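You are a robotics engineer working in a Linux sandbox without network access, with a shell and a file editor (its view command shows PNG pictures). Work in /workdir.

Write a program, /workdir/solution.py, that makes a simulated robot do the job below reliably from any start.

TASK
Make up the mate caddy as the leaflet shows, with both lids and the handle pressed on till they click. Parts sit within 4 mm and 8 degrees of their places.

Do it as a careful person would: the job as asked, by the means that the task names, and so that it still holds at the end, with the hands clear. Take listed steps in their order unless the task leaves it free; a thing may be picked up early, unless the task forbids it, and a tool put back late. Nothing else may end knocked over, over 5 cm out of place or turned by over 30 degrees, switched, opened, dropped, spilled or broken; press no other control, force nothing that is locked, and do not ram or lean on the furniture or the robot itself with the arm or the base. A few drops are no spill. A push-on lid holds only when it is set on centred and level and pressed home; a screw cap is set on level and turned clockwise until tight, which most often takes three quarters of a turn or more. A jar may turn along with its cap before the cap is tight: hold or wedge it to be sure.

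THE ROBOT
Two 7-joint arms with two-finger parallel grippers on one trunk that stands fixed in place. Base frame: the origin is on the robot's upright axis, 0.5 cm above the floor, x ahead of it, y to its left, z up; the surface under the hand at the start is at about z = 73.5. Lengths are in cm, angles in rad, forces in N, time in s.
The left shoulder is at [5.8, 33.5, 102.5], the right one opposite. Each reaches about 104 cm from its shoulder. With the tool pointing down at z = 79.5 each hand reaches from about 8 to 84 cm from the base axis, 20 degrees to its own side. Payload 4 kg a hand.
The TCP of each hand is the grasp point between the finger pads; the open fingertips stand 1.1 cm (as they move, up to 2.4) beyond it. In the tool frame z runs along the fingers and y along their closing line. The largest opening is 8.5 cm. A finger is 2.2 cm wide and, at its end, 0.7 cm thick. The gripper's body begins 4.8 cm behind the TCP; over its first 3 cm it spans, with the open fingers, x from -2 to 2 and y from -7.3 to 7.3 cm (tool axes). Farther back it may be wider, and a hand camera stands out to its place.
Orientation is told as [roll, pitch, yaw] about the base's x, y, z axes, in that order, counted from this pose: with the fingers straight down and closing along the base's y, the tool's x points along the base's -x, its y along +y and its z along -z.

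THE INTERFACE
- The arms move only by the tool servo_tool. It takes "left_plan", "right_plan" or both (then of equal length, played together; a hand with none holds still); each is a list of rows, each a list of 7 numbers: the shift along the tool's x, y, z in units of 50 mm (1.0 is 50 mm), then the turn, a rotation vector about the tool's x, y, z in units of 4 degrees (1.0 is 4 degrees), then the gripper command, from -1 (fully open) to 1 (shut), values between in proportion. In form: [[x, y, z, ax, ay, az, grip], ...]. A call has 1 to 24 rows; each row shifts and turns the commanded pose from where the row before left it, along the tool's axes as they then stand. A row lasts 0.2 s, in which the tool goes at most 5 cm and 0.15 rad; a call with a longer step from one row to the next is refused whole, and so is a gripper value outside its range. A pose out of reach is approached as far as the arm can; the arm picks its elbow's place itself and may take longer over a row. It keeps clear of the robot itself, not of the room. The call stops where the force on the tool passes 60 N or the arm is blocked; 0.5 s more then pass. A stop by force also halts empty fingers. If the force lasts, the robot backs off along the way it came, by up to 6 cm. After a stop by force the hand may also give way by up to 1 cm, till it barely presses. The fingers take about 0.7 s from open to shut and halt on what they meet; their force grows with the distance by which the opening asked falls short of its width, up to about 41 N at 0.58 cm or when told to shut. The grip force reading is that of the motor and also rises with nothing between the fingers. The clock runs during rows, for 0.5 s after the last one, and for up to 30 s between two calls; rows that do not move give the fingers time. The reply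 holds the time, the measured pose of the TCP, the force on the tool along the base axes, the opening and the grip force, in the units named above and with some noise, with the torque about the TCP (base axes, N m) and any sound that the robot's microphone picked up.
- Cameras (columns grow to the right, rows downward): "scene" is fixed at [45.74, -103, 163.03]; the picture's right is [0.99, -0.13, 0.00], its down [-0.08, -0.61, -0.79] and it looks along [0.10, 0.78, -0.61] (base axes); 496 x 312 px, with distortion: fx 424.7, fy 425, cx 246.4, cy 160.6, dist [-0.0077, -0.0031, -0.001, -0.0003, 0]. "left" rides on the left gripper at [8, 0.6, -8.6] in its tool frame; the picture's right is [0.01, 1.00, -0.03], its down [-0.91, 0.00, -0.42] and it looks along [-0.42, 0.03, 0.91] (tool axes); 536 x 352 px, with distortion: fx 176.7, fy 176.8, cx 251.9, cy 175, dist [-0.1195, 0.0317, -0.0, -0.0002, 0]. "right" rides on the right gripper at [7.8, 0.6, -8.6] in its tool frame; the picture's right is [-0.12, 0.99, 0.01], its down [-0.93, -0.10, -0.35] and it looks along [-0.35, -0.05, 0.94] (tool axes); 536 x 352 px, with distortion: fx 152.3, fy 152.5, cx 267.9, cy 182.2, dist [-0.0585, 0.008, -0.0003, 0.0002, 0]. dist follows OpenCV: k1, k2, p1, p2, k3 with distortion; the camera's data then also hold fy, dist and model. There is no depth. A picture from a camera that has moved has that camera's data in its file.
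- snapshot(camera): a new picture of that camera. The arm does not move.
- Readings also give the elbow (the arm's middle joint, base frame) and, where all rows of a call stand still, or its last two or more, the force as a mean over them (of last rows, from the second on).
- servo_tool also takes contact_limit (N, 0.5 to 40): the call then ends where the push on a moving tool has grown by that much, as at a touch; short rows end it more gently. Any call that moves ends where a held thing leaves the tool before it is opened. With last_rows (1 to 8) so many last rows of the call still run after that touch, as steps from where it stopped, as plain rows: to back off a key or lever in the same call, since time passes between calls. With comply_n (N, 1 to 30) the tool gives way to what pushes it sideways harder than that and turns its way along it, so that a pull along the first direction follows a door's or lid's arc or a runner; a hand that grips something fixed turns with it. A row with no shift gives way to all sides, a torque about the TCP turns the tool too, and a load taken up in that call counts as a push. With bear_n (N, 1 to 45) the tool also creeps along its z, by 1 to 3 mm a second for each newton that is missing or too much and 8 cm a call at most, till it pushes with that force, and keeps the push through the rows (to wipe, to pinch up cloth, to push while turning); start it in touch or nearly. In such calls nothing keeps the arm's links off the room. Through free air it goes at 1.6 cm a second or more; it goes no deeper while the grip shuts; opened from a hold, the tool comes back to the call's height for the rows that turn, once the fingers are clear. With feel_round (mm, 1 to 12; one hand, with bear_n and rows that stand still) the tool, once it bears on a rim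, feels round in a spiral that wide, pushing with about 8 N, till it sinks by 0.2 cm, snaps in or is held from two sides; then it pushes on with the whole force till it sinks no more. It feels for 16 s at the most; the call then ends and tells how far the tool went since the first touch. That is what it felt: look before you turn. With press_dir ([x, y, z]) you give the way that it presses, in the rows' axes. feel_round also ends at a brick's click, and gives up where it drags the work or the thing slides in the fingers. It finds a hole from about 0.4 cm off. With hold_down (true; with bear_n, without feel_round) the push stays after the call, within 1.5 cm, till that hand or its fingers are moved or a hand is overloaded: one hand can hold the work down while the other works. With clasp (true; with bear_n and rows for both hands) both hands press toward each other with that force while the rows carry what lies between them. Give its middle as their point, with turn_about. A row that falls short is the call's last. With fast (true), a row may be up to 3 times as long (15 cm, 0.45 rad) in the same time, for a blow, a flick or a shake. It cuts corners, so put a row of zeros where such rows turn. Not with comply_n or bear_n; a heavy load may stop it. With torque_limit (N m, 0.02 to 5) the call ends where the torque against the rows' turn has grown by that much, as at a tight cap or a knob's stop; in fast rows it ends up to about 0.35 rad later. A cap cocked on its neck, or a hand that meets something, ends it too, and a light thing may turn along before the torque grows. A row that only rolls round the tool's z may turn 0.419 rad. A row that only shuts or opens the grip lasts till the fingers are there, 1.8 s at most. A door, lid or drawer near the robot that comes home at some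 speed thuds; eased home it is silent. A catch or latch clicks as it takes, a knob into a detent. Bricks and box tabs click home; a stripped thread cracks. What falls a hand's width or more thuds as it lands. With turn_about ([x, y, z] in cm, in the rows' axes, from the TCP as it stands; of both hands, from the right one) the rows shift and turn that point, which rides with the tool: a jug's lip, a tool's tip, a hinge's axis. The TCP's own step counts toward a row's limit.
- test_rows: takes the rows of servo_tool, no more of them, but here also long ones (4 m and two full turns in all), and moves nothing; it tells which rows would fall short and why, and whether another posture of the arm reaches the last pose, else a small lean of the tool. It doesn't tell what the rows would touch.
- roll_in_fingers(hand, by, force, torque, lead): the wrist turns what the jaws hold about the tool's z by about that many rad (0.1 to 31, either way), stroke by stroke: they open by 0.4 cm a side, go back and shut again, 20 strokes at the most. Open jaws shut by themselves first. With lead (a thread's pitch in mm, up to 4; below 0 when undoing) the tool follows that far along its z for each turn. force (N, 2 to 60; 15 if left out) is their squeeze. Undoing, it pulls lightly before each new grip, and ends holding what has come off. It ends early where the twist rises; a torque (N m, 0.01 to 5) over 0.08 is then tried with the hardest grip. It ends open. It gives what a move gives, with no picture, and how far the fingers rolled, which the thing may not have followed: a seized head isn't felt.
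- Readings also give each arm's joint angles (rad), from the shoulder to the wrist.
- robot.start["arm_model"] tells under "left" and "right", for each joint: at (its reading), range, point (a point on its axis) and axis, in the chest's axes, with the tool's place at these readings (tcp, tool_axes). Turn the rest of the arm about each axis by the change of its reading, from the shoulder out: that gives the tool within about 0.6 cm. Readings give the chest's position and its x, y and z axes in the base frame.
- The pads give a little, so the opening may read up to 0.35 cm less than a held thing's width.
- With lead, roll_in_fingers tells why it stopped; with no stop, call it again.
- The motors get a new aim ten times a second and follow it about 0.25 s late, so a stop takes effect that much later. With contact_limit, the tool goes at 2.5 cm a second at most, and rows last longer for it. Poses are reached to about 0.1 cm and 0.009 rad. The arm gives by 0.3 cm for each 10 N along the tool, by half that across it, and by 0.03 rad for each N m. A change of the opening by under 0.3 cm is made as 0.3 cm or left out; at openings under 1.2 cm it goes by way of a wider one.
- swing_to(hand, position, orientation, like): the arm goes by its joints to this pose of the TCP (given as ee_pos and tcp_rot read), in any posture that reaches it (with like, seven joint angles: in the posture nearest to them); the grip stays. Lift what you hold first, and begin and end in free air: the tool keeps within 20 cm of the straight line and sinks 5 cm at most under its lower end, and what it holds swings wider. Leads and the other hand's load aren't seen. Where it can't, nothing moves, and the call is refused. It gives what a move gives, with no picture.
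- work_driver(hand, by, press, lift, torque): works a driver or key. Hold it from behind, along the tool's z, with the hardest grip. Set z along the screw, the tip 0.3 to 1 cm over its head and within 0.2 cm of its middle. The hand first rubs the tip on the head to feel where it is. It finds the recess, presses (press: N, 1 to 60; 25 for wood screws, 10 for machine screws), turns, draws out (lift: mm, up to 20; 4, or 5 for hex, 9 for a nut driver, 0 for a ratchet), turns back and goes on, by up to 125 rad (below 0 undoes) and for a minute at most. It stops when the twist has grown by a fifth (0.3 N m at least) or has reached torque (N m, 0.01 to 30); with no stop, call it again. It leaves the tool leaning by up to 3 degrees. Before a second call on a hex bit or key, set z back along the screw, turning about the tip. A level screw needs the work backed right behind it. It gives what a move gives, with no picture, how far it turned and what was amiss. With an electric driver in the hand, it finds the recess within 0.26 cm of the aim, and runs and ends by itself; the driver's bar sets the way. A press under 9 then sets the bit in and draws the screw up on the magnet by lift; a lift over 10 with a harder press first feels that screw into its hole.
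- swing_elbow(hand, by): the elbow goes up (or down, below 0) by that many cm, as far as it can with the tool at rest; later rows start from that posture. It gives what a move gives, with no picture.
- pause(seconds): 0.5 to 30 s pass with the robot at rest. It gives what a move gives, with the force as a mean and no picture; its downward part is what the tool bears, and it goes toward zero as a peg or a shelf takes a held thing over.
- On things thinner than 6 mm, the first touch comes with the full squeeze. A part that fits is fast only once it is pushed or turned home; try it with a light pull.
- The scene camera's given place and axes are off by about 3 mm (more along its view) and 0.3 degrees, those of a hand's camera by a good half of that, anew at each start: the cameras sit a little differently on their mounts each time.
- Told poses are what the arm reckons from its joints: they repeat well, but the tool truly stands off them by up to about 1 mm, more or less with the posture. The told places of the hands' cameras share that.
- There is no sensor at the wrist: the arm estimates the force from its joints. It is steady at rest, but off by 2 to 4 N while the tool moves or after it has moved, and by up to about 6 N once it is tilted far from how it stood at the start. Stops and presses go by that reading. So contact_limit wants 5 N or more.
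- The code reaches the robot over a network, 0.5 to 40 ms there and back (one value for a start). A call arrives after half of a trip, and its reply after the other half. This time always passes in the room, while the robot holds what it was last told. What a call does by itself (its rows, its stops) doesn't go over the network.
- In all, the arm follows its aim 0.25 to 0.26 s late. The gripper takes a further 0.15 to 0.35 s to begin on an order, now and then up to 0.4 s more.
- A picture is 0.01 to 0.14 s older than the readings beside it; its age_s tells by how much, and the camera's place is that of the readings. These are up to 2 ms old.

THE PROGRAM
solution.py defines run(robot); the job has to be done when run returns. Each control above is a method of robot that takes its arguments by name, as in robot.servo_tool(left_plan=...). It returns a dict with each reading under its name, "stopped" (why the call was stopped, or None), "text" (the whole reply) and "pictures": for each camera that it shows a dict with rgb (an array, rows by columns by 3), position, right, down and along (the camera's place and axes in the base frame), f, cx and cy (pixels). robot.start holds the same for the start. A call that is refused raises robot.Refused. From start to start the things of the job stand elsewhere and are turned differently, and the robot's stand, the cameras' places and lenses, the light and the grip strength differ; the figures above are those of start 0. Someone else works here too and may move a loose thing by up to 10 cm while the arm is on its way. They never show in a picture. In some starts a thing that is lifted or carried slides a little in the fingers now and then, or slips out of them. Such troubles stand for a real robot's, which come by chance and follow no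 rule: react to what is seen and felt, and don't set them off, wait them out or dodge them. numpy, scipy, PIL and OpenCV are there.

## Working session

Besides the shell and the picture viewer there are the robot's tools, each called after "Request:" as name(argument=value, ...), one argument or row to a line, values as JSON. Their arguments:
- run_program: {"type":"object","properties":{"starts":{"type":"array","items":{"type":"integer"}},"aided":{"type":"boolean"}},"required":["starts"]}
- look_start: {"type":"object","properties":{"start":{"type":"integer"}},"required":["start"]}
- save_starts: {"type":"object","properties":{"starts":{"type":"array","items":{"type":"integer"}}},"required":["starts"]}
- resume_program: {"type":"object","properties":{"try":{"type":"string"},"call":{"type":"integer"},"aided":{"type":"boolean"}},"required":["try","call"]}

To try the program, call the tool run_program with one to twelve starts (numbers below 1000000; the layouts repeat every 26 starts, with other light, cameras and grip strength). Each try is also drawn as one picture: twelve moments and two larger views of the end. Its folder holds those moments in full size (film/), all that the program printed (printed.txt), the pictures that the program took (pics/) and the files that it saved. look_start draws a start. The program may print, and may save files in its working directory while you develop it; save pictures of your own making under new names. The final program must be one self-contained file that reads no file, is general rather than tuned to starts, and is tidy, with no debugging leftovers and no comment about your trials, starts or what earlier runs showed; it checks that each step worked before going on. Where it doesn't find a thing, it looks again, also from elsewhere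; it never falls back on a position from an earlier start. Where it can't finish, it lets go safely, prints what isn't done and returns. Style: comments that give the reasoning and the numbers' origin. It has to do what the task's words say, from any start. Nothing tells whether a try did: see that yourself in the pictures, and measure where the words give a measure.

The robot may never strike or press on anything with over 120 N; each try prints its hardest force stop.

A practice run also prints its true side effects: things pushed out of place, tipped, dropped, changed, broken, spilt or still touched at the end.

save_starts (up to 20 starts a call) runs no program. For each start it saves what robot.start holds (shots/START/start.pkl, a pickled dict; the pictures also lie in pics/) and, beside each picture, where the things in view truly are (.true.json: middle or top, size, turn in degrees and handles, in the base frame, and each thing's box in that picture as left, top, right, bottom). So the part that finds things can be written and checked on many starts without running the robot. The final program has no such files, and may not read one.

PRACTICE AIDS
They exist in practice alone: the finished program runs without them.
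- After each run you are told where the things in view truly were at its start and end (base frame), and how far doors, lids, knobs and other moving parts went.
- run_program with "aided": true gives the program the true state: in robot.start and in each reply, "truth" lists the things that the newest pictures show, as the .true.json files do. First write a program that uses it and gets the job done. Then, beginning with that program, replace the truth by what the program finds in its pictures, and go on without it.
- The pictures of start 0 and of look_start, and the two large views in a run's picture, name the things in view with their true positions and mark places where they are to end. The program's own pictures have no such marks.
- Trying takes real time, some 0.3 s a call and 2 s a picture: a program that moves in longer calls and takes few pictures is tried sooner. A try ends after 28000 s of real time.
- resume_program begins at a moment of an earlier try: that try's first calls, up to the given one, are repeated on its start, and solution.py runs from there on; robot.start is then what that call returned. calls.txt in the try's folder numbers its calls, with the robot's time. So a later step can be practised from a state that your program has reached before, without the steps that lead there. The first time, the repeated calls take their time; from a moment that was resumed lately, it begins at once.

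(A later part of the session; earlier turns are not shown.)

```bash
cd /workdir/dev; cat src/a_geom.py src/b_shapes.py
```

```text
import copy
import itertools
from dataclasses import dataclass, field
from functools import cache, partial
from typing import Callable

import cv2
import numpy as np
from scipy.sparse import csr_matrix
from scipy.sparse.csgraph import dijkstra
from scipy.spatial import ConvexHull, cKDTree
from scipy.spatial.transform import Rotation

# ----------------------------------------------------------------------------
# Poses. A pose is a 4x4 matrix; lengths are in cm, angles in rad.
# ----------------------------------------------------------------------------

DEG = np.pi / 180
EX, EY, UP = np.eye(3)


def pose(at=(0, 0, 0), axes=None):
    m = np.eye(4)
    m[:3, 3] = at
    if axes is not None:
        m[:3, :3] = axes
    return m


def turn(vector):
    return Rotation.from_rotvec(vector).as_matrix()


def turn_vector(axes):
    return Rotation.from_matrix(axes).as_rotvec()


def inverse(m):
    return pose(-m[:3, :3].T @ m[:3, 3], m[:3, :3].T)


def apply(m, points):
    """Carry points by one pose, or by each of a stack of poses."""
    points = np.asarray(points, float)
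    if m.ndim == 2:
        return points @ m[:3, :3].T + m[:3, 3]
    return points @ m[:, :3, :3].transpose(0, 2, 1) + m[:, None, :3, 3]


def shifted(m, by):
    m = m.copy()
    m[..., :3, 3] += by
    return m


def nudged(m, step):
    """Shift a pose by step[:3] and turn it about its origin by step[3:]."""
    return pose(m[:3, 3] + step[:3], turn(step[3:]) @ m[:3, :3])


def offset(m, ref):
    """The step that nudges ref into m."""
    return np.r_[m[:3, 3] - ref[:3, 3], turn_vector(m[:3, :3] @ ref[:3, :3].T)]


def length(v):
    return np.linalg.norm(v, axis=-1)


def unit(v):
    v = np.asarray(v, float)
    return v / np.maximum(length(v), 1e-9)[..., None]


def lean(m):
    """Angle between a pose's z and the vertical."""
    return np.arccos(np.clip(m[..., 2, 2], -1, 1))


def spread(a, b, spacing, least=1):
    """Evenly spaced points between a and b, the ends left out."""
    a, b = np.asarray(a, float), np.asarray(b, float)
    n = max(least, int(round(length(b - a) / spacing)))
    return a + (np.arange(n)[:, None] + 0.5) / n * (b - a)


def circle(radius, spacing):
    """Points on a level circle about the origin, and the tangents there."""
    n = max(8, int(round(2 * np.pi * radius / spacing)))
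    a = np.arange(n) * 2 * np.pi / n
    return radius * np.c_[np.cos(a), np.sin(a), 0 * a], np.c_[-np.sin(a), np.cos(a), 0 * a]


# ----------------------------------------------------------------------------
# Shapes. One model serves for seeing a thing and for keeping clear of it.
# ----------------------------------------------------------------------------

def edge_table(points, tangents, face_a, face_b, sharp):
    """Rows of: point, tangent, the normals of the two faces that meet there,
    and whether it is a crease (else it shows only as an outline)."""
    columns = [np.broadcast_to(c, points.shape) for c in (points, tangents, face_a, face_b)]
    return np.c_[(*columns, np.full(len(points), float(sharp)))]


class Block:
    def __init__(self, x, y, z, place=np.eye(4)):
        low, high = np.sort([x, y, z]).T
        self.half = (high - low) / 2
        self.place = place @ pose((high + low) / 2)
        self.back = inverse(self.place)

    def distance(self, points):
        q = np.abs(apply(self.back, points)) - self.half
        return length(np.maximum(q, 0)) + np.minimum(q.max(-1), 0)

    def edges(self, spacing):
        for k, sa, sb in itertools.product(range(3), (1, -1), (1, -1)):
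            along, a, b = np.roll(np.eye(3), -k, 0) * [[1], [sa], [sb]]
            points = spread((a + b - along) * self.half, (a + b + along) * self.half, spacing)
            yield edge_table(points, along, a, b, True)


class Turned:
    """A body of revolution about its z. The profile lists (radius, height)
    from the axis at the bottom, round the outside, back to the axis."""

    CELL = 0.02  # cm; pitch of the table of distances to the profile
    FACETS = 48  # an outline is then right to 0.2 % of the radius

    def __init__(self, profile, place=np.eye(4)):
        self.profile = np.array(profile, float)
        self.place, self.back = place, inverse(place)
        self.low, self.high = self.profile.min(0), self.profile.max(0)
        ticks = [np.arange(a, b + 2 * self.CELL, self.CELL) for a, b in zip(self.low, self.high)]
        grid = np.stack(np.meshgrid(*ticks, indexing="ij"), -1)
        gap, inside = np.full(grid.shape[:2], np.inf), np.zeros(grid.shape[:2], bool)
        for a, b in zip(self.profile, self.profile[1:]):
            share = np.clip((grid - a) @ (b - a) / ((b - a) @ (b - a)), 0, 1)
            gap = np.minimum(gap, length(grid - a - share[..., None] * (b - a)))
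            if a[1] != b[1]:
                crossing = a[0] + (grid[..., 1] - a[1]) / (b[1] - a[1]) * (b[0] - a[0])
                inside ^= ((a[1] > grid[..., 1]) != (b[1] > grid[..., 1])) & (grid[..., 0] < crossing)
        self.table = np.where(inside, -gap, gap)

    def distance(self, points):
        q = apply(self.back, points)
        flat = np.stack([np.hypot(q[..., 0], q[..., 1]), q[..., 2]], -1)
        near = np.clip(flat, self.low, self.high)
        cell = np.rint((near - self.low) / self.CELL).astype(int)
        within, beyond = self.table[cell[..., 0], cell[..., 1]], length(flat - near)
        return np.where(beyond > 0, np.hypot(np.maximum(within, 0), beyond), within)

    def edges(self, spacing):
        steps = unit(np.diff(self.profile, axis=0))

        def normals(step, radial):
            return step[1] * radial - step[0] * UP

        for (r, z), before, after in zip(self.profile[1:-1], steps, steps[1:]):
            points, tangents = circle(r, min(spacing, 0.4))
            yield edge_table(points + z * UP, tangents, normals(before, points / r),
                             normals(after, points / r), before @ after < np.cos(35 * DEG))
        half = turn(UP * np.pi / self.FACETS)
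        for radial in circle(1, 2 * np.pi / self.FACETS)[0]:
            for a, b, step in zip(self.profile, self.profile[1:], steps):
                if b[1] - a[1] > spacing / 2:
                    points = spread(a[0] * radial + a[1] * UP, b[0] * radial + b[1] * UP, spacing)
                    yield edge_table(points, step[0] * radial + step[1] * UP,
                                     normals(step, half @ radial), normals(step, half.T @ radial), False)


def rod(radius, low, high, place=np.eye(4)):
    return Turned([(0, low), (radius, low), (radius, high), (0, high)], place)


class Shape:
    """Solids less hollows, with sample points along all of its edges."""

    def __init__(self, solids, hollows=(), spacing=0.4, marks=()):
        self.solids, self.hollows = solids, hollows
        tables = list(marks)
        for body in (*solids, *hollows):
            rows = np.vstack(list(body.edges(spacing)))
            rows[:, :3] = apply(body.place, rows[:, :3])
            rows[:, 3:12] = (rows[:, 3:12].reshape(-1, 3) @ body.place[:3, :3].T).reshape(-1, 9)
            if body in hollows:  # its rims lie where it breaks out of the first solid
                levels = np.clip(rows[:, 2], 0, 2 * solids[0].half[2])
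                kept = (levels == rows[:, 2]) | (rows[:, 5] == 0)
                rows[:, 2] = levels
                rows = rows[kept]
            if isinstance(body, Block) or body in hollows:
                rows = self.true_edges(rows)
            tables.append(rows)
        rows = np.vstack(tables)
        self.points, self.tangents, self.face_a, self.face_b = np.split(rows[:, :12], 4, 1)
        self.sharp = rows[:, 12] > 0
        self.low, self.high = self.points.min(0), self.points.max(0)
        self.middle = (self.low + self.high) / 2
        self.skin = self.points[np.unique(np.rint(self.points / 1.5), axis=0, return_index=True)[1]]

    def true_edges(self, rows):
        """Where bodies join, many of their right-angled edges are none of the
        whole. A true one has material in one or three of its four quarters."""
        signs = np.array([(1, 1), (1, -1), (-1, 1), (-1, -1)])
        filled = np.array([self.distance(rows[:, :3] + 0.06 * (a * rows[:, 6:9] + b * rows[:, 9:12])) < 0
                           for a, b in signs])
        count = filled.sum(0)
        outward = np.where((count == 1)[:, None], -signs[filled.argmax(0)], signs[filled.argmin(0)])
        rows[:, 6:12] *= np.repeat(outward, 3, 1)
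        return rows[count % 2 == 1]

    def distance(self, points):
        d = np.min([body.distance(points) for body in self.solids], 0)
        for body in self.hollows:
            d = np.maximum(d, -body.distance(points))
        return d

    def facing(self, eyes):
        """For each eye: which samples lie on an outline, and which on a crease
        that is turned towards it."""
        a = eyes @ self.face_a.T > (self.points * self.face_a).sum(1)
        b = eyes @ self.face_b.T > (self.points * self.face_b).sum(1)
        return a != b, a & b & self.sharp

    def hides(self, points, eye):
        """Which lines of sight from the points to the eye pass through it."""
        way = unit(eye - points)
        way[way == 0] = 1e-9
        ends = np.sort([(self.low - points) / way, (self.high - points) / way], 0)
        first = np.maximum(ends[0].max(1), 0.1)
        last = np.minimum(ends[1].min(1), length(eye - points))
        pace = 0.15  # less than the thinnest wall
        ray, k = np.nonzero(np.arange(0, max(np.max(last - first, initial=0), pace), pace)
                            < (last - first)[:, None])
        struck = self.distance(points[ray] + (first[ray] + k * pace)[:, None] * way[ray]) < -0.025
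        return np.bincount(ray[struck], minlength=len(points)) > 0


# The parts at scale 1, measured in close pictures; the set as a whole comes
# some percent larger or smaller. Each has its origin in the middle of its
# underside. The box's x points to the end with the tube, the plate's x to the
# large well.
WELLS = [(-7.47, 2.68), (-0.38, 2.68), (7.0, 2.95)]  # x and radius
TUBE = np.array([8.5, -6.25, 0])
FLOOR, LEDGE, WALL = 0.8, 3.6, 5.0  # heights in the box
TIN_HEIGHT, PLUG = 7.8, 0.7  # a lid's plug goes that far into its tin
BAR_HEIGHT, SOCKET_FLOOR = 16.0, 1.4
BOARD_HEIGHT = 1.2

BOX = Shape(
    [Block((-12.4, 12.4), (-5.2, 5.2), (0, WALL)),
     Block((-13.7, 13.7), (-1.33, 1.33), (1.0, WALL)),
     Turned([(0, 0), (1.05, 0), (1.05, 6), (0.75, 6), (0.75, FLOOR), (0, FLOOR)], pose(TUBE))],
    [Block((-11.7, 11.7), (-4.5, 4.5), (LEDGE, 9)),
     *(Block((-10.9, 10.9), (-4.5, 4.5), z) for z in ((FLOOR, 9), (LEDGE - 0.5, LEDGE))),
     *(Block((12.65 * end, 13.45 * end), (-1.1, 1.1), (SOCKET_FLOOR, 9)) for end in (1, -1))],
    spacing=0.5)
PLATE = Shape([Block((-11.53, 11.53), (-4.33, 4.33), (0, 0.6))],
              [rod(r, -2, 3, pose(x * EX)) for x, r in WELLS], spacing=0.5)
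TIN = Shape([Turned([(0, 0), (2.4, 0), (2.6, 0.25), (2.6, TIN_HEIGHT), (2.4, TIN_HEIGHT),
                     (2.4, 0.3), (0, 0.3)])])
LID = Shape([Turned([(0, 0), (2.05, 0), (2.28, 0.25), (2.28, PLUG), (2.7, PLUG), (2.7, 1.05), (0.77, 1.25),
                     (0.79, 2.68), (0.69, 2.8), (0, 2.8)])], spacing=0.25)


def collar_mark(radius, height):
    points, tangents = circle(radius, 0.4)
    return edge_table(points + height * UP, tangents, points / radius, points / radius, True)


GOURD = Shape([Turned([(0, 0), (1.7, 0), (2.62, 1.6), (2.87, 3.4), (2.6, 5.4), (2.34, 6.4), (2.5, 7.8),
                       (2.15, 7.8), (2.0, 6.4), (2.4, 3.4), (2.1, 1.8), (1.3, 0.8), (0, 0.3)])],
              marks=[collar_mark(2.35, 6.4)])
BOMBILLA = Shape([Turned([(0, 0), (0.3, 0), (0.58, 0.45), (0.58, 3.45), (0.35, 3.55), (0.35, 9.5), (0.62, 9.75),
                          (0.62, 11.75), (0.35, 12.0), (0.35, 15.5), (0, 15.5)])], spacing=0.3)
HANDLE = Shape([*(Block((12.8 * end, 13.3 * end), (-0.95, 0.95), (0, 17)) for end in (1, -1)),
                rod(0.9, -12.8, 12.8, pose(BAR_HEIGHT * UP, turn(EY * np.pi / 2)))], spacing=0.6)
BOARD = Shape([Block((-14.5, 14.5), (-6.5, 6.5), (0, BOARD_HEIGHT)),
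               *(Block((12.2 * end, 13.9 * end), (1.0, 4.0), (1, 2.9)) for end in (1, -1)),
               Turned([(0, BOARD_HEIGHT), (1.3, BOARD_HEIGHT), (1.3, 5.2), (0.8, 5.2),
                       (0.8, BOARD_HEIGHT + 0.01), (0, BOARD_HEIGHT + 0.01)], pose(-4.5 * EY))], spacing=0.8)
SHEET = pose(0.5 * UP, turn(-EX * 30 * DEG))  # the leaflet leans back on its stand
LEAFLET = Shape([Block((-20.6, 20.6), (0, 0.3), (0, 29.4), SHEET)], spacing=1.5)

# How they come to lie when they topple. A lid then rests on its knob and its rim.
ON_SIDE = turn(EY * np.pi / 2)
TOPPLED = {TIN: ON_SIDE, GOURD: ON_SIDE, BOMBILLA: ON_SIDE, HANDLE: turn(EX * np.pi / 2), LID: turn(EY * 139 * DEG)}

GREEN, DARK, PALE, AMBER, WHITE, ODD, TABLE = range(7)  # tints; steel is only unlike what is round it


class Patch:
    """A part of a shape that has one tint: points in it, and in the air round it."""

    def __init__(self, tint, body):
        self.skin = apply(body.place, np.vstack(list(body.edges(1.0)))[:, :3])
        points = np.random.default_rng(0).uniform(self.skin.min(0) - 1.5, self.skin.max(0) + 1.5, (30000, 3))
        gaps = body.distance(points)
        self.tint = tint
        self.solid, self.air = self.scatter(points[gaps < -0.1], 28), self.scatter(points[abs(gaps - 1.3) < 0.2], 60)
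        self.outward = unit(np.stack([body.distance(self.air + e) - body.distance(self.air - e)
                                      for e in 0.2 * np.eye(3)], -1))

    @staticmethod
    def scatter(points, count):
        chosen, gaps = [], np.full(len(points), np.inf)
        for _ in range(count):
            chosen.append(points[gaps.argmax()])
            gaps = np.minimum(gaps, length(points - chosen[-1]))
        return np.array(chosen)


class Thing:
    """A thing on the table. Its pose is None while it isn't known."""

    def __init__(self, name, shape, *patches):
        self.name, self.shape, self.patches = name, shape, patches
        self.round = isinstance(shape.solids[0], Turned)
        self.pose, self.scale = None, 1.0
        self.seated = False

    def own(self, points, at=None):
        """Points of the room in the shape's own axes and units."""
        return apply(inverse(self.pose if at is None else at), points) / self.scale

    def distance(self, points, within=4.0):
        """Distance to its surface; from `within` on, only a lower bound."""
        q = self.own(points)
        d = length(q - np.clip(q, self.shape.low, self.shape.high))
        near = d < within
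        d[near] = np.maximum(self.shape.distance(q[near]), np.where(d[near] > 0, d[near], -np.inf))
        return d * self.scale

    def skin(self, at):
        return apply(at, self.shape.skin * self.scale)

    def bottom(self, at):
        return apply(at, self.shape.points * self.scale)[:, 2].min()

    def apart(self, a, b):
        """How far its ends move from pose a to pose b."""
        ends = np.array(list(itertools.product(*zip(self.shape.low, self.shape.high))))
        ends *= self.scale * (UP if self.round else 1)
        return length(apply(a, ends) - apply(b, ends)).max()

    def middle(self, at=None):
        return apply(self.pose if at is None else at, self.shape.middle * self.scale)

    def placed(self, axes, spot):
        """The pose with these axes that has its middle over the spot and its bottom level with it."""
        at = pose(spot - self.middle(pose(axes=axes)), axes)
        return shifted(at, (spot[2] - self.bottom(at)) * UP)
```

```bash
cd /workdir/dev; cat src/c_see.py
```

```text
# ----------------------------------------------------------------------------
# Seeing. Colours tell roughly where a thing is; its exact pose is the one at
# which the edges of its model fall on edges in the pictures.
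# ----------------------------------------------------------------------------

def ramp(x, low, high):
    return np.clip((x - low) / (high - low), 0, 1)


def sample(image, px, how=cv2.INTER_CUBIC):
    px = px.astype(np.float32)
    return cv2.remap(image, px[..., 0], px[..., 1], how, borderMode=cv2.BORDER_REPLICATE)


class Camera:
    def __init__(self, shift, angle):
        self.trim = np.zeros(6)  # by how much it stands off its told pose, in its own axes,
        self.doubt = np.repeat([shift, angle], 3)  # and how large that is likely to be


class View:
    """One picture, its camera's place, and what the arms cover in it."""

    def __init__(self, camera, picture, arm_balls):
        self.camera = camera
        self.posture = Camera(0.04, 0.0012)  # the error of the arm's reckoning, its own for each picture
        self.told = pose(picture["position"], np.c_[picture["right"], picture["down"], picture["along"]])
        self.take_trim()
        self.focal = np.array([picture["f"], picture.get("fy", picture["f"])])
        self.centre = np.array([picture["cx"], picture["cy"]])
        self.lens = np.array(picture.get("dist", np.zeros(5)), float)
        self.rgb = cv2.GaussianBlur(np.asarray(picture["rgb"], np.float32), (0, 0), 0.5)
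        self.size = np.array(self.rgb.shape[1::-1])
        light = cv2.GaussianBlur(self.rgb.mean(2), (0, 0), 4)[..., None] + 40
        self.slopes = [cv2.Scharr(self.rgb, -1, dx, 1 - dx, scale=1 / 32) / light for dx in (1, 0)]

        # The lens formula holds only as far out as it keeps rising.
        k1, k2, _, _, k3 = self.lens
        true = np.linspace(0, 4, 400)
        seen = np.maximum.accumulate(true * (1 + k1 * true ** 2 + k2 * true ** 4 + k3 * true ** 6))
        spots = np.stack(np.meshgrid(*(np.arange(0, n, 2) + 0.5 for n in self.size)), -1)
        spots = (spots - self.centre) / self.focal
        spots = unit(spots) * np.interp(length(spots), seen[:seen.argmax()], true[:seen.argmax()])[..., None]
        self.widest = length(spots).max()
        self.arm_range = self.range_of(arm_balls, unit(np.dstack([spots, np.ones(spots.shape[:2])])))

    def take_trim(self):
        self.pose = self.told @ nudged(np.eye(4), self.camera.trim + self.posture.trim)
        self.back, self.eye = inverse(self.pose), self.pose[:3, 3]

    def range_of(self, balls, rays):
        """Along each ray, how far it is to the nearest ball."""
        nearest = np.full(rays.shape[:2], 1e3, np.float32)
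        for centre, radius in zip(apply(self.back, balls[:, :3]), balls[:, 3]):
            if length(centre) > radius + 1.5:  # else it is the camera's own housing
                along, outside = rays @ centre, centre @ centre - radius ** 2
                hit = along > np.sqrt(outside)
                nearest[hit] = np.minimum(nearest[hit], along[hit] - np.sqrt(along[hit] ** 2 - outside))
        return cv2.erode(nearest, np.ones((3, 3), np.uint8))

    def project(self, points):
        """Pixels for points of the room, and which are in view past the arms."""
        local = apply(self.back, points)
        k1, k2, p1, p2, k3 = self.lens
        depth = np.maximum(local[..., 2], 0.5)
        x, y = local[..., 0] / depth, local[..., 1] / depth
        r = np.minimum(x * x + y * y, 50)
        gain = 1 + r * (k1 + r * (k2 + r * k3)) + 2 * (p1 * y + p2 * x)
        u = (x * gain + p2 * r) * self.focal[0] + self.centre[0]
        v = (y * gain + p1 * r) * self.focal[1] + self.centre[1]
        inside = ((depth > 0.5) & (r < self.widest ** 2)
                  & (u > 2) & (v > 2) & (u < self.size[0] - 3) & (v < self.size[1] - 3))
        arm = self.arm_range[(v * inside / 2).astype(int), (u * inside / 2).astype(int)]
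        return np.stack([u, v], -1), inside & (depth * np.sqrt(1 + r) + 0.5 < arm)

    def tints(self, table):
        """How much each pixel is of each tint. Colours are taken against the
        table's, which cancels the light and the camera's cast; the bounds lie
        between the clusters that the materials then form (log ratios)."""
        px, seen = self.project(np.mgrid[34:88:2.0, -56:48:2.0, table:table + 0.5].reshape(3, -1).T)
        ground = np.median(sample(self.rgb, px[None, seen])[0] if seen.any() else self.rgb.reshape(-1, 3), 0)
        r, g, b = np.moveaxis(np.log((self.rgb + 6) / (ground + 6)), 2, 0)
        light, red = (r + g + b) / 3, ramp(r - g, 0.04, 0.12)
        green = ramp(g - r, 0.07, 0.17) * ramp(self.rgb[..., 1], 240, 220)
        dark = red * ramp(-light - 0.8 * (r - b), 0, 0.3)
        pale = ramp(r - b, 0.08, 0.2) * ramp(r - g, 0, 0.05) * ramp(light, -0.9, -0.55)
        amber = ramp(g - b, 0.3, 0.7) * ramp(r - g, 0, 0.08)
        around = cv2.medianBlur(self.rgb.astype(np.uint8), 61) + 6.0
        odd = ramp(length(np.log((self.rgb + 6) / around)), 0.08, 0.35)
        white = np.maximum(ramp(b - r - 0.2 * light, 0.03, 0.09) * (1 - red), 0.7 * odd * (1 - dark) * (1 - pale))
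        white *= 1 - green
        plain = ramp(np.hypot(r - g, g - b), 0.16, 0.08) * ramp(light, -0.6, -0.4)
        return np.array([green, dark, pale, amber, white, odd, plain], np.float32)

    def visible(self, thing, blockers=()):
        """The numbers of the thing's edge samples that should show."""
        outline, crease = thing.shape.facing(thing.own(self.eye))
        rows = np.flatnonzero(outline | crease)
        points = apply(thing.pose, thing.shape.points[rows] * thing.scale)
        sight = unit(points - self.eye)
        keep = self.project(points)[1]
        keep &= np.abs((thing.shape.tangents[rows] @ thing.pose[:3, :3].T * sight).sum(1)) < 0.97
        for other in blockers:
            keep[keep] = ~other.shape.hides(other.own(points[keep]), other.own(self.eye))
        return rows[keep]


class Matches:
    """A thing's edge samples in one view, and the picture's edges that run the
    same way on a short line across each. `slack` is how far off, in cm, the
    thing is thought to be."""

    TICKS = np.arange(-15, 16)

    def __init__(self, view, thing, rows, slack):
        self.view, self.thing = view, thing
        self.points = apply(thing.pose, thing.shape.points[rows] * thing.scale)
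        tangents = thing.shape.tangents[rows] @ thing.pose[:3, :3].T
        self.across = unit(np.cross(self.points - view.eye, tangents))
        px, ahead, aside = view.project(self.points + 0.01 * np.stack([0 * tangents, tangents, self.across]))[0]
        normal = unit(ahead - px)[:, ::-1] * (1, -1)
        zoom = ((aside - px) * normal).sum(1, keepdims=True) / 0.01  # pixels to a cm
        normal, zoom = normal * np.sign(zoom), np.maximum(np.abs(zoom), 0.1)
        blur = np.clip(slack * zoom, 0.7, 9)
        pace = np.maximum(blur / 6, 0.5)
        dx, dy = (sample(s, px[:, None] + (pace * self.TICKS)[..., None] * normal[:, None]) for s in view.slopes)
        nx, ny = normal.T.astype(np.float32)[..., None, None]
        step, skew = ((a * a) @ np.full(3, 1 / 3, np.float32) for a in (dx * nx + dy * ny, dy * nx - dx * ny))
        contrast = np.sqrt(np.maximum(step - 4 * skew, 0))[:, 1:-1]  # none left at 27 degrees askew
        before, here, after = (np.sqrt(step[:, k:k + contrast.shape[1]]) for k in range(3))
        peak = (here > before) & (here >= after)
        fine = peak * 0.5 * (after - before) / np.maximum(2 * here - before - after, 1e-6)
        self.offsets = (self.TICKS[1:-1] + fine) * pace / zoom
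        # The table's mottling stays under 1 % a pixel; white against it gives 4 %.
        self.strength = peak * ramp(contrast, 0.006, 0.02) * contrast / (contrast + 0.02)
        self.blur = blur / zoom
        # Neighbouring samples err alike, so each counts for much less than its own sharpness.
        self.noise = np.hypot(1.2 / zoom[:, 0], 0.12)

    def misses(self, moved):
        """Once the samples have moved across by that much: how far each is from
        its edge, and the weight of that."""
        gaps = self.offsets - moved[:, None]
        pull = self.strength * np.exp(-0.5 * (gaps / self.blur) ** 2)
        total = pull.sum(1) + 1e-9
        return (pull * gaps).sum(1) / total, total / (total + 0.25) / self.noise ** 2

    def found(self):
        """For each sample, how much better an edge lies on it than beside it."""
        on, *beside = ((self.strength * np.exp(-0.5 * (self.offsets / self.blur - k) ** 2)).max(1)
                       for k in (0, -6, -3, 3, 6))
        return on - np.mean(beside, 0)

    def by_thing(self):
        """How far the samples move across as the thing shifts, turns and grows."""
        arms = self.points - self.thing.pose[:3, 3]
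        return np.c_[self.across, np.cross(arms, self.across), (arms * self.across).sum(1) / self.thing.scale]

    def by_camera(self):
        axes = self.view.pose[:3, :3]
        return -np.c_[self.across @ axes, np.cross(self.points - self.view.eye, self.across) @ axes]


def match(thing, views, slack, blockers=()):
    shown = [(view, view.visible(thing, blockers)) for view in views]
    return [Matches(view, thing, rows, slack) for view, rows in shown if len(rows) > 2]


class Belief:
    """What is known of a pose beforehand. The doubts hold along and about the
    axes of `frame`; by default those of the room, through the thing's origin."""

    def __init__(self, at, shift, angle, frame=None, scale=1e-5):
        self.pose, frame = at, pose(at[:3, 3]) if frame is None else frame
        self.weigh = np.eye(7)
        self.weigh[:6, :6] = np.kron(np.eye(2), frame[:3, :3].T)
        self.weigh[:3, 3:6] = np.cross(frame[:3, 3] - at[:3, 3], frame[:3, :3].T)
        self.weigh /= np.r_[np.broadcast_to(shift, 3), np.broadcast_to(angle, 3), scale][:, None]

    def draws(self, count):
        """Poses scattered as widely as the doubts, in opposite pairs."""
        steps = np.linalg.solve(self.weigh, np.random.default_rng(1).normal(size=(7, count // 2))).T
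        return [nudged(self.pose, sign * step[:6]) for step in steps for sign in (1, -1)]


@dataclass(order=True)
class Sighting:
    support: float  # the share of the expected edges that were found, less chance
    pose: np.ndarray = field(compare=False)
    scale: float
    count: int  # how many edge samples were expected


FINE = 0.06  # cm; about how true the models are


def fit(thing, views, belief, start=None, slack=0.4, blockers=()):
    """Draw the thing's model onto the edges, with ever less slack."""
    trial = copy.copy(thing)
    trial.pose = belief.pose if start is None else start
    blockers = [trial if other is thing else other for other in blockers]
    slacks = np.geomspace(slack, FINE, 2 + int(np.log(slack / FINE) / 0.45))
    for k, slack in enumerate(slacks):
        if k in (0, len(slacks) - 2):
            shown = [(view, rows) for view in views if len(rows := view.visible(trial, blockers)) > 2]
        if not shown:
            return Sighting(0.0, trial.pose, trial.scale, 0)
        matches = [Matches(view, trial, rows, slack) for view, rows in shown]
        slopes = [m.by_thing() for m in matches]
        off = np.r_[offset(trial.pose, belief.pose), trial.scale - thing.scale]
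        step = np.zeros(7)
        for _ in range(4):
            curvature = belief.weigh.T @ belief.weigh
            pull = -curvature @ (off + step)
            for m, slope in zip(matches, slopes):
                miss, weight = m.misses(slope @ step)
                curvature += slope.T * weight @ slope
                pull += slope.T @ (weight * miss)
            step += np.linalg.solve(curvature, pull)
        trial.pose, trial.scale = nudged(trial.pose, step[:6]), trial.scale + step[6]
    found = np.concatenate([Matches(view, trial, rows, FINE).found() for view, rows in shown])
    return Sighting(found.sum() / (len(found) + 25), trial.pose, trial.scale, len(found))


def calibrate(things, views):
    """Fit the things' poses, their common scale and the cameras' true places
    all together. A camera's error turns with the hand and the things don't, so
    pictures from different sides tell them apart."""
    cameras = list(dict.fromkeys(c for view in views for c in (view.camera, view.posture)))
    columns = {owner: 1 + 6 * k + np.arange(6) for k, owner in enumerate([*things, *cameras])}
    for slack in (0.25, 0.16, 0.1, 0.07, FINE, FINE):
        matches = [m for thing in things for m in match(thing, views, slack, things)]
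        stiffness, off = np.ones(1 + 6 * len(columns)), np.zeros(1 + 6 * len(columns))
        for camera in cameras:
            stiffness[columns[camera]], off[columns[camera]] = camera.doubt ** -2, camera.trim
        for thing in things:
            if lean(thing.pose) < 0.01:  # it stands flat on the table
                stiffness[columns[thing][3:5]] = 1e8
            stiffness[columns[thing][5]] = 100
        step = np.zeros_like(off)
        for _ in range(4):
            curvature, pull = np.diag(stiffness), -stiffness * (off + step)
            for m in matches:
                used = np.r_[columns[m.thing], 0, columns[m.view.camera], columns[m.view.posture]]
                slope = np.c_[m.by_thing(), np.tile(m.by_camera(), 2)]
                miss, weight = m.misses(slope @ step[used])
                curvature[np.ix_(used, used)] += slope.T * weight @ slope
                pull[used] += slope.T @ (weight * miss)
            step += np.linalg.solve(curvature, pull)
        for thing in things:
            thing.pose, thing.scale = nudged(thing.pose, step[columns[thing]]), thing.scale + step[0]
        for camera in cameras:
            camera.trim += step[columns[camera]]
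        for view in views:
            view.take_trim()
```

```bash
cd /workdir/dev; cat src/c_then_scene.py
```

```text
# ----------------------------------------------------------------------------
# What is where
# ----------------------------------------------------------------------------

def things_of_the_job():
    """The plainest come first: what is found can't be taken for something else."""
    knob = Patch(DARK, rod(0.8, 1.2, 2.8))
    return [Thing("yerba tin", TIN, Patch(GREEN, rod(2.6, 0, TIN_HEIGHT))),
            Thing("mate caddy box", BOX, Patch(DARK, BOX.solids[0]), Patch(DARK, rod(1.05, 0, 6, pose(TUBE)))),
            Thing("mate gourd", GOURD, Patch(DARK, rod(2.6, 0.5, 6.4))),
            Thing("parts board", BOARD, Patch(PALE, BOARD.solids[0])),
            Thing("leaflet", LEAFLET, Patch(WHITE, LEAFLET.solids[0]),  # and its last two pictures
                  Patch(DARK, Block((-3, 3), (0, 0.3), (1.2, 4.2), SHEET)),
                  Patch(PALE, Block((8.5, 18), (0, 0.3), (2.2, 6), SHEET))),
            Thing("well plate", PLATE, Patch(PALE, PLATE.solids[0])),
            Thing("sugar tin", TIN, Patch(WHITE, rod(2.6, 0, TIN_HEIGHT))),
            Thing("yerba tin lid", LID, Patch(GREEN, rod(2.7, PLUG, 1.1)), knob),
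            Thing("sugar tin lid", LID, Patch(WHITE, rod(2.7, PLUG, 1.1)), knob),
            Thing("caddy handle", HANDLE, Patch(DARK, HANDLE.solids[2]),
                  *(Patch(ODD, leg) for leg in HANDLE.solids[:2])),
            Thing("bombilla", BOMBILLA, Patch(AMBER, rod(0.62, 9.5, 12)), Patch(ODD, rod(0.4, 0, 15.5)))]


class Census:
    """For a grid of points over the table, in what share of the pictures each
    is seen with each tint. Only where a thing really is do the pictures agree."""

    PITCH = 0.5

    def __init__(self, scene, views, known, middle=(72, -8), radius=76):
        self.table, self.levels = scene.table, {}
        self.views = [(view, view.tints(scene.table)) for view in views]
        ticks = np.arange(-radius, radius, self.PITCH)
        self.grid = np.stack(np.meshgrid(ticks[np.abs(ticks) < 52] + middle[0], ticks + middle[1], 0, indexing="ij"),
                             -1)[:, :, 0]
        self.off_table = scene.inside_edge(self.grid) < -2
        for (view, tints), thing in itertools.product(self.views, known):
            for patch in thing.patches:  # these tints are accounted for
                px, seen = view.project(apply(thing.pose, patch.skin * thing.scale))
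                if seen.any():
                    cv2.fillConvexPoly(tints[patch.tint], cv2.convexHull(np.rint(px[seen]).astype(np.int32)), 0)

    def level(self, k):
        if k not in self.levels:
            total, count = np.zeros((TABLE + 1, *self.grid.shape[:2]), np.float32), np.float32(0.7)
            for view, tints in self.views:
                px, seen = view.project(self.grid + (self.table + k * self.PITCH) * UP)
                u, v = np.rint(px[seen]).astype(int).T
                total[:, seen] += tints[:, v, u]
                count = count + seen
            self.levels[k] = total / count
        return self.levels[k]

    def table_edges(self):
        """The table's outline, as the lines that bound it."""
        plain = cv2.morphologyEx((self.level(0)[TABLE] > 0.5).astype(np.uint8), cv2.MORPH_OPEN, np.ones((7, 7)))
        _, labels, stats, _ = cv2.connectedComponentsWithStats(plain)
        return ConvexHull(self.grid[labels == 1 + stats[1:, cv2.CC_STAT_AREA].argmax(), :2]).equations

    def propose(self, thing, stances, count):
        """The likeliest poses, with their scores: the tint within each patch less
        that beside it. A stance is an attitude and a height above the table."""
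        rim = int((length(thing.shape.high - thing.shape.middle) * thing.scale + 2) / self.PITCH)
        nx, ny = self.grid.shape[:2]

        @cache
        def layer(k, tint, solid):
            return np.pad(np.where(self.off_table & solid, -1, self.level(k)[tint]), rim, "edge")

        def mean(points, tint, solid):
            cells = np.rint(points / self.PITCH).astype(int) + (rim, rim, 0)
            return sum(layer(k, tint, solid)[i:i + nx, j:j + ny] for i, j, k in cells.tolist()) / len(cells)

        peaks = []
        for axes, height in stances:
            at = thing.placed(axes, height * UP)
            score = 1
            for patch in thing.patches:
                beside = patch.air[np.abs(patch.outward @ axes[2]) < 0.5]
                contrast = mean(apply(at, patch.solid * thing.scale), patch.tint, True) - mean(
                    apply(at, beside * thing.scale), patch.tint, False)
                score = score * np.maximum(contrast, 0.01) ** (1 / len(thing.patches))
            for _ in range(max(2, count // len(stances))):
                i, j = np.unravel_index(score.argmax(), score.shape)
                peaks.append((float(score[i, j]), shifted(at, self.grid[i, j] + self.table * UP)))
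                score[max(i - 3, 0):i + 4, max(j - 3, 0):j + 4] = 0
        chosen = []
        for score, at in sorted(peaks, key=lambda peak: -peak[0]):
            if len(chosen) == count or score < max(0.03, 0.35 * chosen[0][0] if chosen else 0):
                break
            if all(thing.apart(at, other) > 0.7 + 0.04 * rim for _, other in chosen):
                chosen.append((score, at))
        return chosen


START_HEIGHTS = {PLATE: (0.5, 1.5), HANDLE: (BOARD_HEIGHT,), BOMBILLA: (BOARD_HEIGHT,)}
LEVEL = 1e-4  # rad; the doubt about the tilt of what stands flat
SEEN = 0.13  # a true pose has a support of 0.2 to 0.6, a chance one seldom over 0.1
CLEARLY = 0.04  # by how much a new pose has to beat the one that was expected


class Scene:
    def __init__(self, link, arms):
        self.link, self.arms = link, arms
        # The task gives 3 mm and 0.3 degrees for the scene camera, a good half for the others.
        self.cameras = {"scene": Camera(0.4, 0.006), "left": Camera(0.17, 0.003), "right": Camera(0.17, 0.003)}
        self.things = {thing.name: thing for thing in things_of_the_job()}
        self.box, self.plate = self.things["mate caddy box"], self.things["well plate"]
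        self.rest = Thing("ribbed rest", Shape([rod(11, 0, 1.9)], spacing=3))  # lies somewhere under the plate
        self.table = 73.8  # a first guess, good to about 1 cm
        self.edges = np.zeros((1, 3))

    def known(self, *but):
        return [thing for thing in (*self.things.values(), self.rest) if thing.pose is not None and thing not in but]

    def missing(self):
        return [thing for thing in self.things.values() if thing.pose is None]

    def inside_edge(self, points):
        """How far points lie within the table's outline."""
        return -(points[..., :2] @ self.edges[:, :2].T + self.edges[:, 2]).max(-1)

    def picture(self, camera):
        picture = self.link.robot.snapshot(camera=camera)["pictures"][camera]
        return View(self.cameras[camera], picture, np.vstack([arm.balls() for arm in self.arms]))

    def cargo(self, thing):
        return [other for other in self.known() if other.seated and thing is self.box]

    def fit(self, thing, views, belief, slack=0.3, restarts=0):
        blockers = [thing]
        for other in self.known(thing, self.rest):
            blockers.append(copy.copy(other))
            if other in self.cargo(thing):
                blockers[-1].pose = belief.pose @ inverse(thing.pose) @ other.pose
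        return max(fit(thing, views, belief, start, slack, blockers) for start in [None, *belief.draws(restarts)])

    def overlaps(self, thing, at):
        """Whether it would be where something else is. On the flat things it may lie."""
        points = apply(at, thing.shape.points * thing.scale)
        return any(np.mean(other.distance(points) < (0.1 if other.shape in TOPPLED else -0.25)) > 0.3
                   for other in self.known(thing, self.rest, *self.cargo(thing)))

    def choose(self, thing, views, proposals, belief):
        """The best of the proposed poses, by tints and edges together."""
        slack = 1.5 if thing.shape is LEAFLET else 0.7
        found = [(score, self.fit(thing, views, belief(at), slack)) for score, at in proposals]
        found = [(score * seen.support, seen) for score, seen in found if not self.overlaps(thing, seen.pose)]
        if not found:
            return Sighting(0.0, thing.pose, thing.scale, 0)
        best = max(found)[1]
        return max(best, self.fit(thing, views, belief(best.pose), slack / 2, 4))

    def take_stock(self, views):
        """Find what isn't known yet. It all stands upright: the plate on its rest,
        the handle and the bombilla on the board, the leaflet facing the robot.
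        The first thing found tells the table's height and the set's scale."""
        if not self.known():
            self.edges = Census(self, views, []).table_edges()
        for thing in self.missing():
            first = not self.known()
            yaws = [0] if thing.round else range(-130, -50, 4) if thing.shape is LEAFLET else range(0, 360, 4)
            heights = (-1, 0, 1) if first else START_HEIGHTS.get(thing.shape, (0,))
            stances = [(turn(UP * yaw * DEG), height) for yaw in yaws for height in heights]
            tilt = {PLATE: 0.06, BOMBILLA: 0.02}.get(thing.shape, LEVEL)
            belief = partial(Belief, shift=(0.6, 0.6, 0.6 if len(heights) > 1 else 0.15), angle=(tilt, tilt, 0.05),
                             scale=0.05 if first or thing.shape is LEAFLET else 1e-5)
            seen = self.choose(thing, views, Census(self, views, self.known()).propose(thing, stances, 10), belief)
            if seen.support > SEEN:
                thing.pose, thing.scale = seen.pose, seen.scale
                if len(self.known()) <= 3:
                    self.calibrate(views)
                if thing is self.plate:
                    self.rest.pose = pose((*thing.pose[:2, 3], self.table))

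    def calibrate(self, views):
        things = [thing for thing in self.known(self.rest) if thing.shape not in (LEAFLET, BOARD)]
        if things:
            calibrate(things, views)
            self.table = (self.box if self.box in things else things[0]).pose[2, 3]
            for thing in self.things.values():
                if thing.shape is not LEAFLET:
                    thing.scale = things[0].scale

    def check_ends(self, thing, views):
        """The box and the plate look much the same either way round: compare both ways."""
        ways = [thing.pose @ pose(axes=turn(UP * yaw)) for yaw in (0, np.pi)]
        thing.pose = max(self.fit(thing, views, self.resting(at)) for at in ways).pose

    def resting(self, at, doubt=0.3):
        """The belief about a thing at rest: on the bare table it stands level."""
        if lean(at) < 0.005 and abs(at[2, 3] - self.table) < 0.3:
            return Belief(shifted(at, (self.table - at[2, 3]) * UP), (doubt, doubt, 0.06), (LEVEL, LEVEL, doubt / 10))
        return Belief(at, (doubt, doubt, doubt / 2), doubt / 12)

    def move(self, thing, to):
        for other in self.cargo(thing):
            other.pose = to @ inverse(thing.pose) @ other.pose
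        thing.pose = to

    def seek(self, thing, views, radius, stances, belief):
        """The best sighting within that radius of where it was. What has been
        put into the box hides much of it, but shows where it is."""
        census = Census(self, views, self.known(thing, *self.cargo(thing)), thing.middle(), radius)
        proposals = [(score, at @ inverse(lead.pose) @ thing.pose) for lead in (thing, *self.cargo(thing)[:2])
                     for score, at in census.propose(lead, stances(lead), 3 + radius // 6)]
        return self.choose(thing, views, proposals, belief)

    def pushed(self, thing):
        """The stances that it may have after a push."""
        heights = {round(thing.bottom(thing.pose) - self.table, 1)}
        if min(heights) > 0.5 and not thing.seated:
            heights.add(0.0)
        yaws = [0] if thing.round and lean(thing.pose) < 0.3 else sorted(range(-25, 26, 5), key=abs)
        return [(turn(UP * yaw * DEG) @ thing.pose[:3, :3], height) for yaw in yaws for height in heights]

    def fallen(self, thing):
        """The stances that it may have after a fall: on the table, the board or the box."""
        if thing is self.box or thing.seated:
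            return self.pushed(thing)
        yaws = turn(np.arange(0, 360, 15 if thing.shape in (TIN, GOURD, LID) else 6)[:, None] * DEG * UP)
        attitudes = [*yaws[:1 if thing.round else None]]
        if thing.shape in TOPPLED:
            attitudes += [*yaws @ TOPPLED[thing.shape]]
        return [(axes, height) for axes in attitudes for height in (0, BOARD_HEIGHT, LEDGE + 1)]

    def track(self, thing, views, closely=True):
        """Keep up with a thing that someone may have pushed. Whether it was seen."""
        seen = self.fit(thing, views, self.resting(thing.pose))
        if closely or (seen.count > 60 and seen.support < SEEN):
            rival = self.seek(thing, views, 14, self.pushed, partial(self.resting, doubt=0.6))
            if rival.support > max(seen.support + CLEARLY, SEEN + CLEARLY):
                seen, closely = rival, True
        if closely and seen.support > SEEN:
            self.move(thing, seen.pose)
        return seen.support > SEEN

    def review(self, views, focus):
        """Track the one thing closely, and see that the others still stand where they did."""
        for thing in self.known(focus, self.rest, self.things["leaflet"], *(arm.load for arm in self.arms)):
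            if not thing.seated:
                self.track(thing, views, False)
        return self.track(focus, views)

    def recover(self, thing, views, radius):
        """Find a thing that may have fallen. Whether it was seen."""
        belief = partial(self.resting, doubt=0.6) if thing is self.box else partial(Belief, shift=0.6, angle=0.12)
        seen = max(self.fit(thing, views, belief(thing.pose), 0.5, 4), self.seek(thing, views, radius, self.fallen, belief))
        if seen.support > SEEN + CLEARLY:
            self.move(thing, seen.pose)
        return seen.support > SEEN + CLEARLY

    def inspect(self, part, views, restarts=0):
        """Refit a part that sits in the box. Whether it was seen."""
        tilt = 0.03 if part.round else 0.008
        seen = self.fit(part, views, Belief(part.pose, (0.2, 0.2, 0.1), tilt, pose(part.middle())), 0.2, restarts)
        if seen.support > SEEN:
            part.pose = seen.pose
        return seen.support > SEEN

    def inspect_load(self, arm, views):
        """See how the part sits in the fingers: as it did, or has it slid? Along
        the closing line it can't. Whether it was seen."""
        part, pinch_point = arm.load, arm.tool @ pose(1.2 * UP)
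        seen = self.fit(part, views, Belief(part.pose, (0.15, 0.06, 0.12), 0.02, pinch_point), 0.15)
        slid = self.fit(part, views, Belief(part.pose, (0.8, 0.08, 0.8), (0.05, 0.1, 0.05), pinch_point), 0.5, 12)
        if slid.support > seen.support + CLEARLY:
            seen = slid
        if seen.support > SEEN:
            part.pose, arm.hold = seen.pose, inverse(arm.tool) @ seen.pose
        return seen.support > SEEN
```

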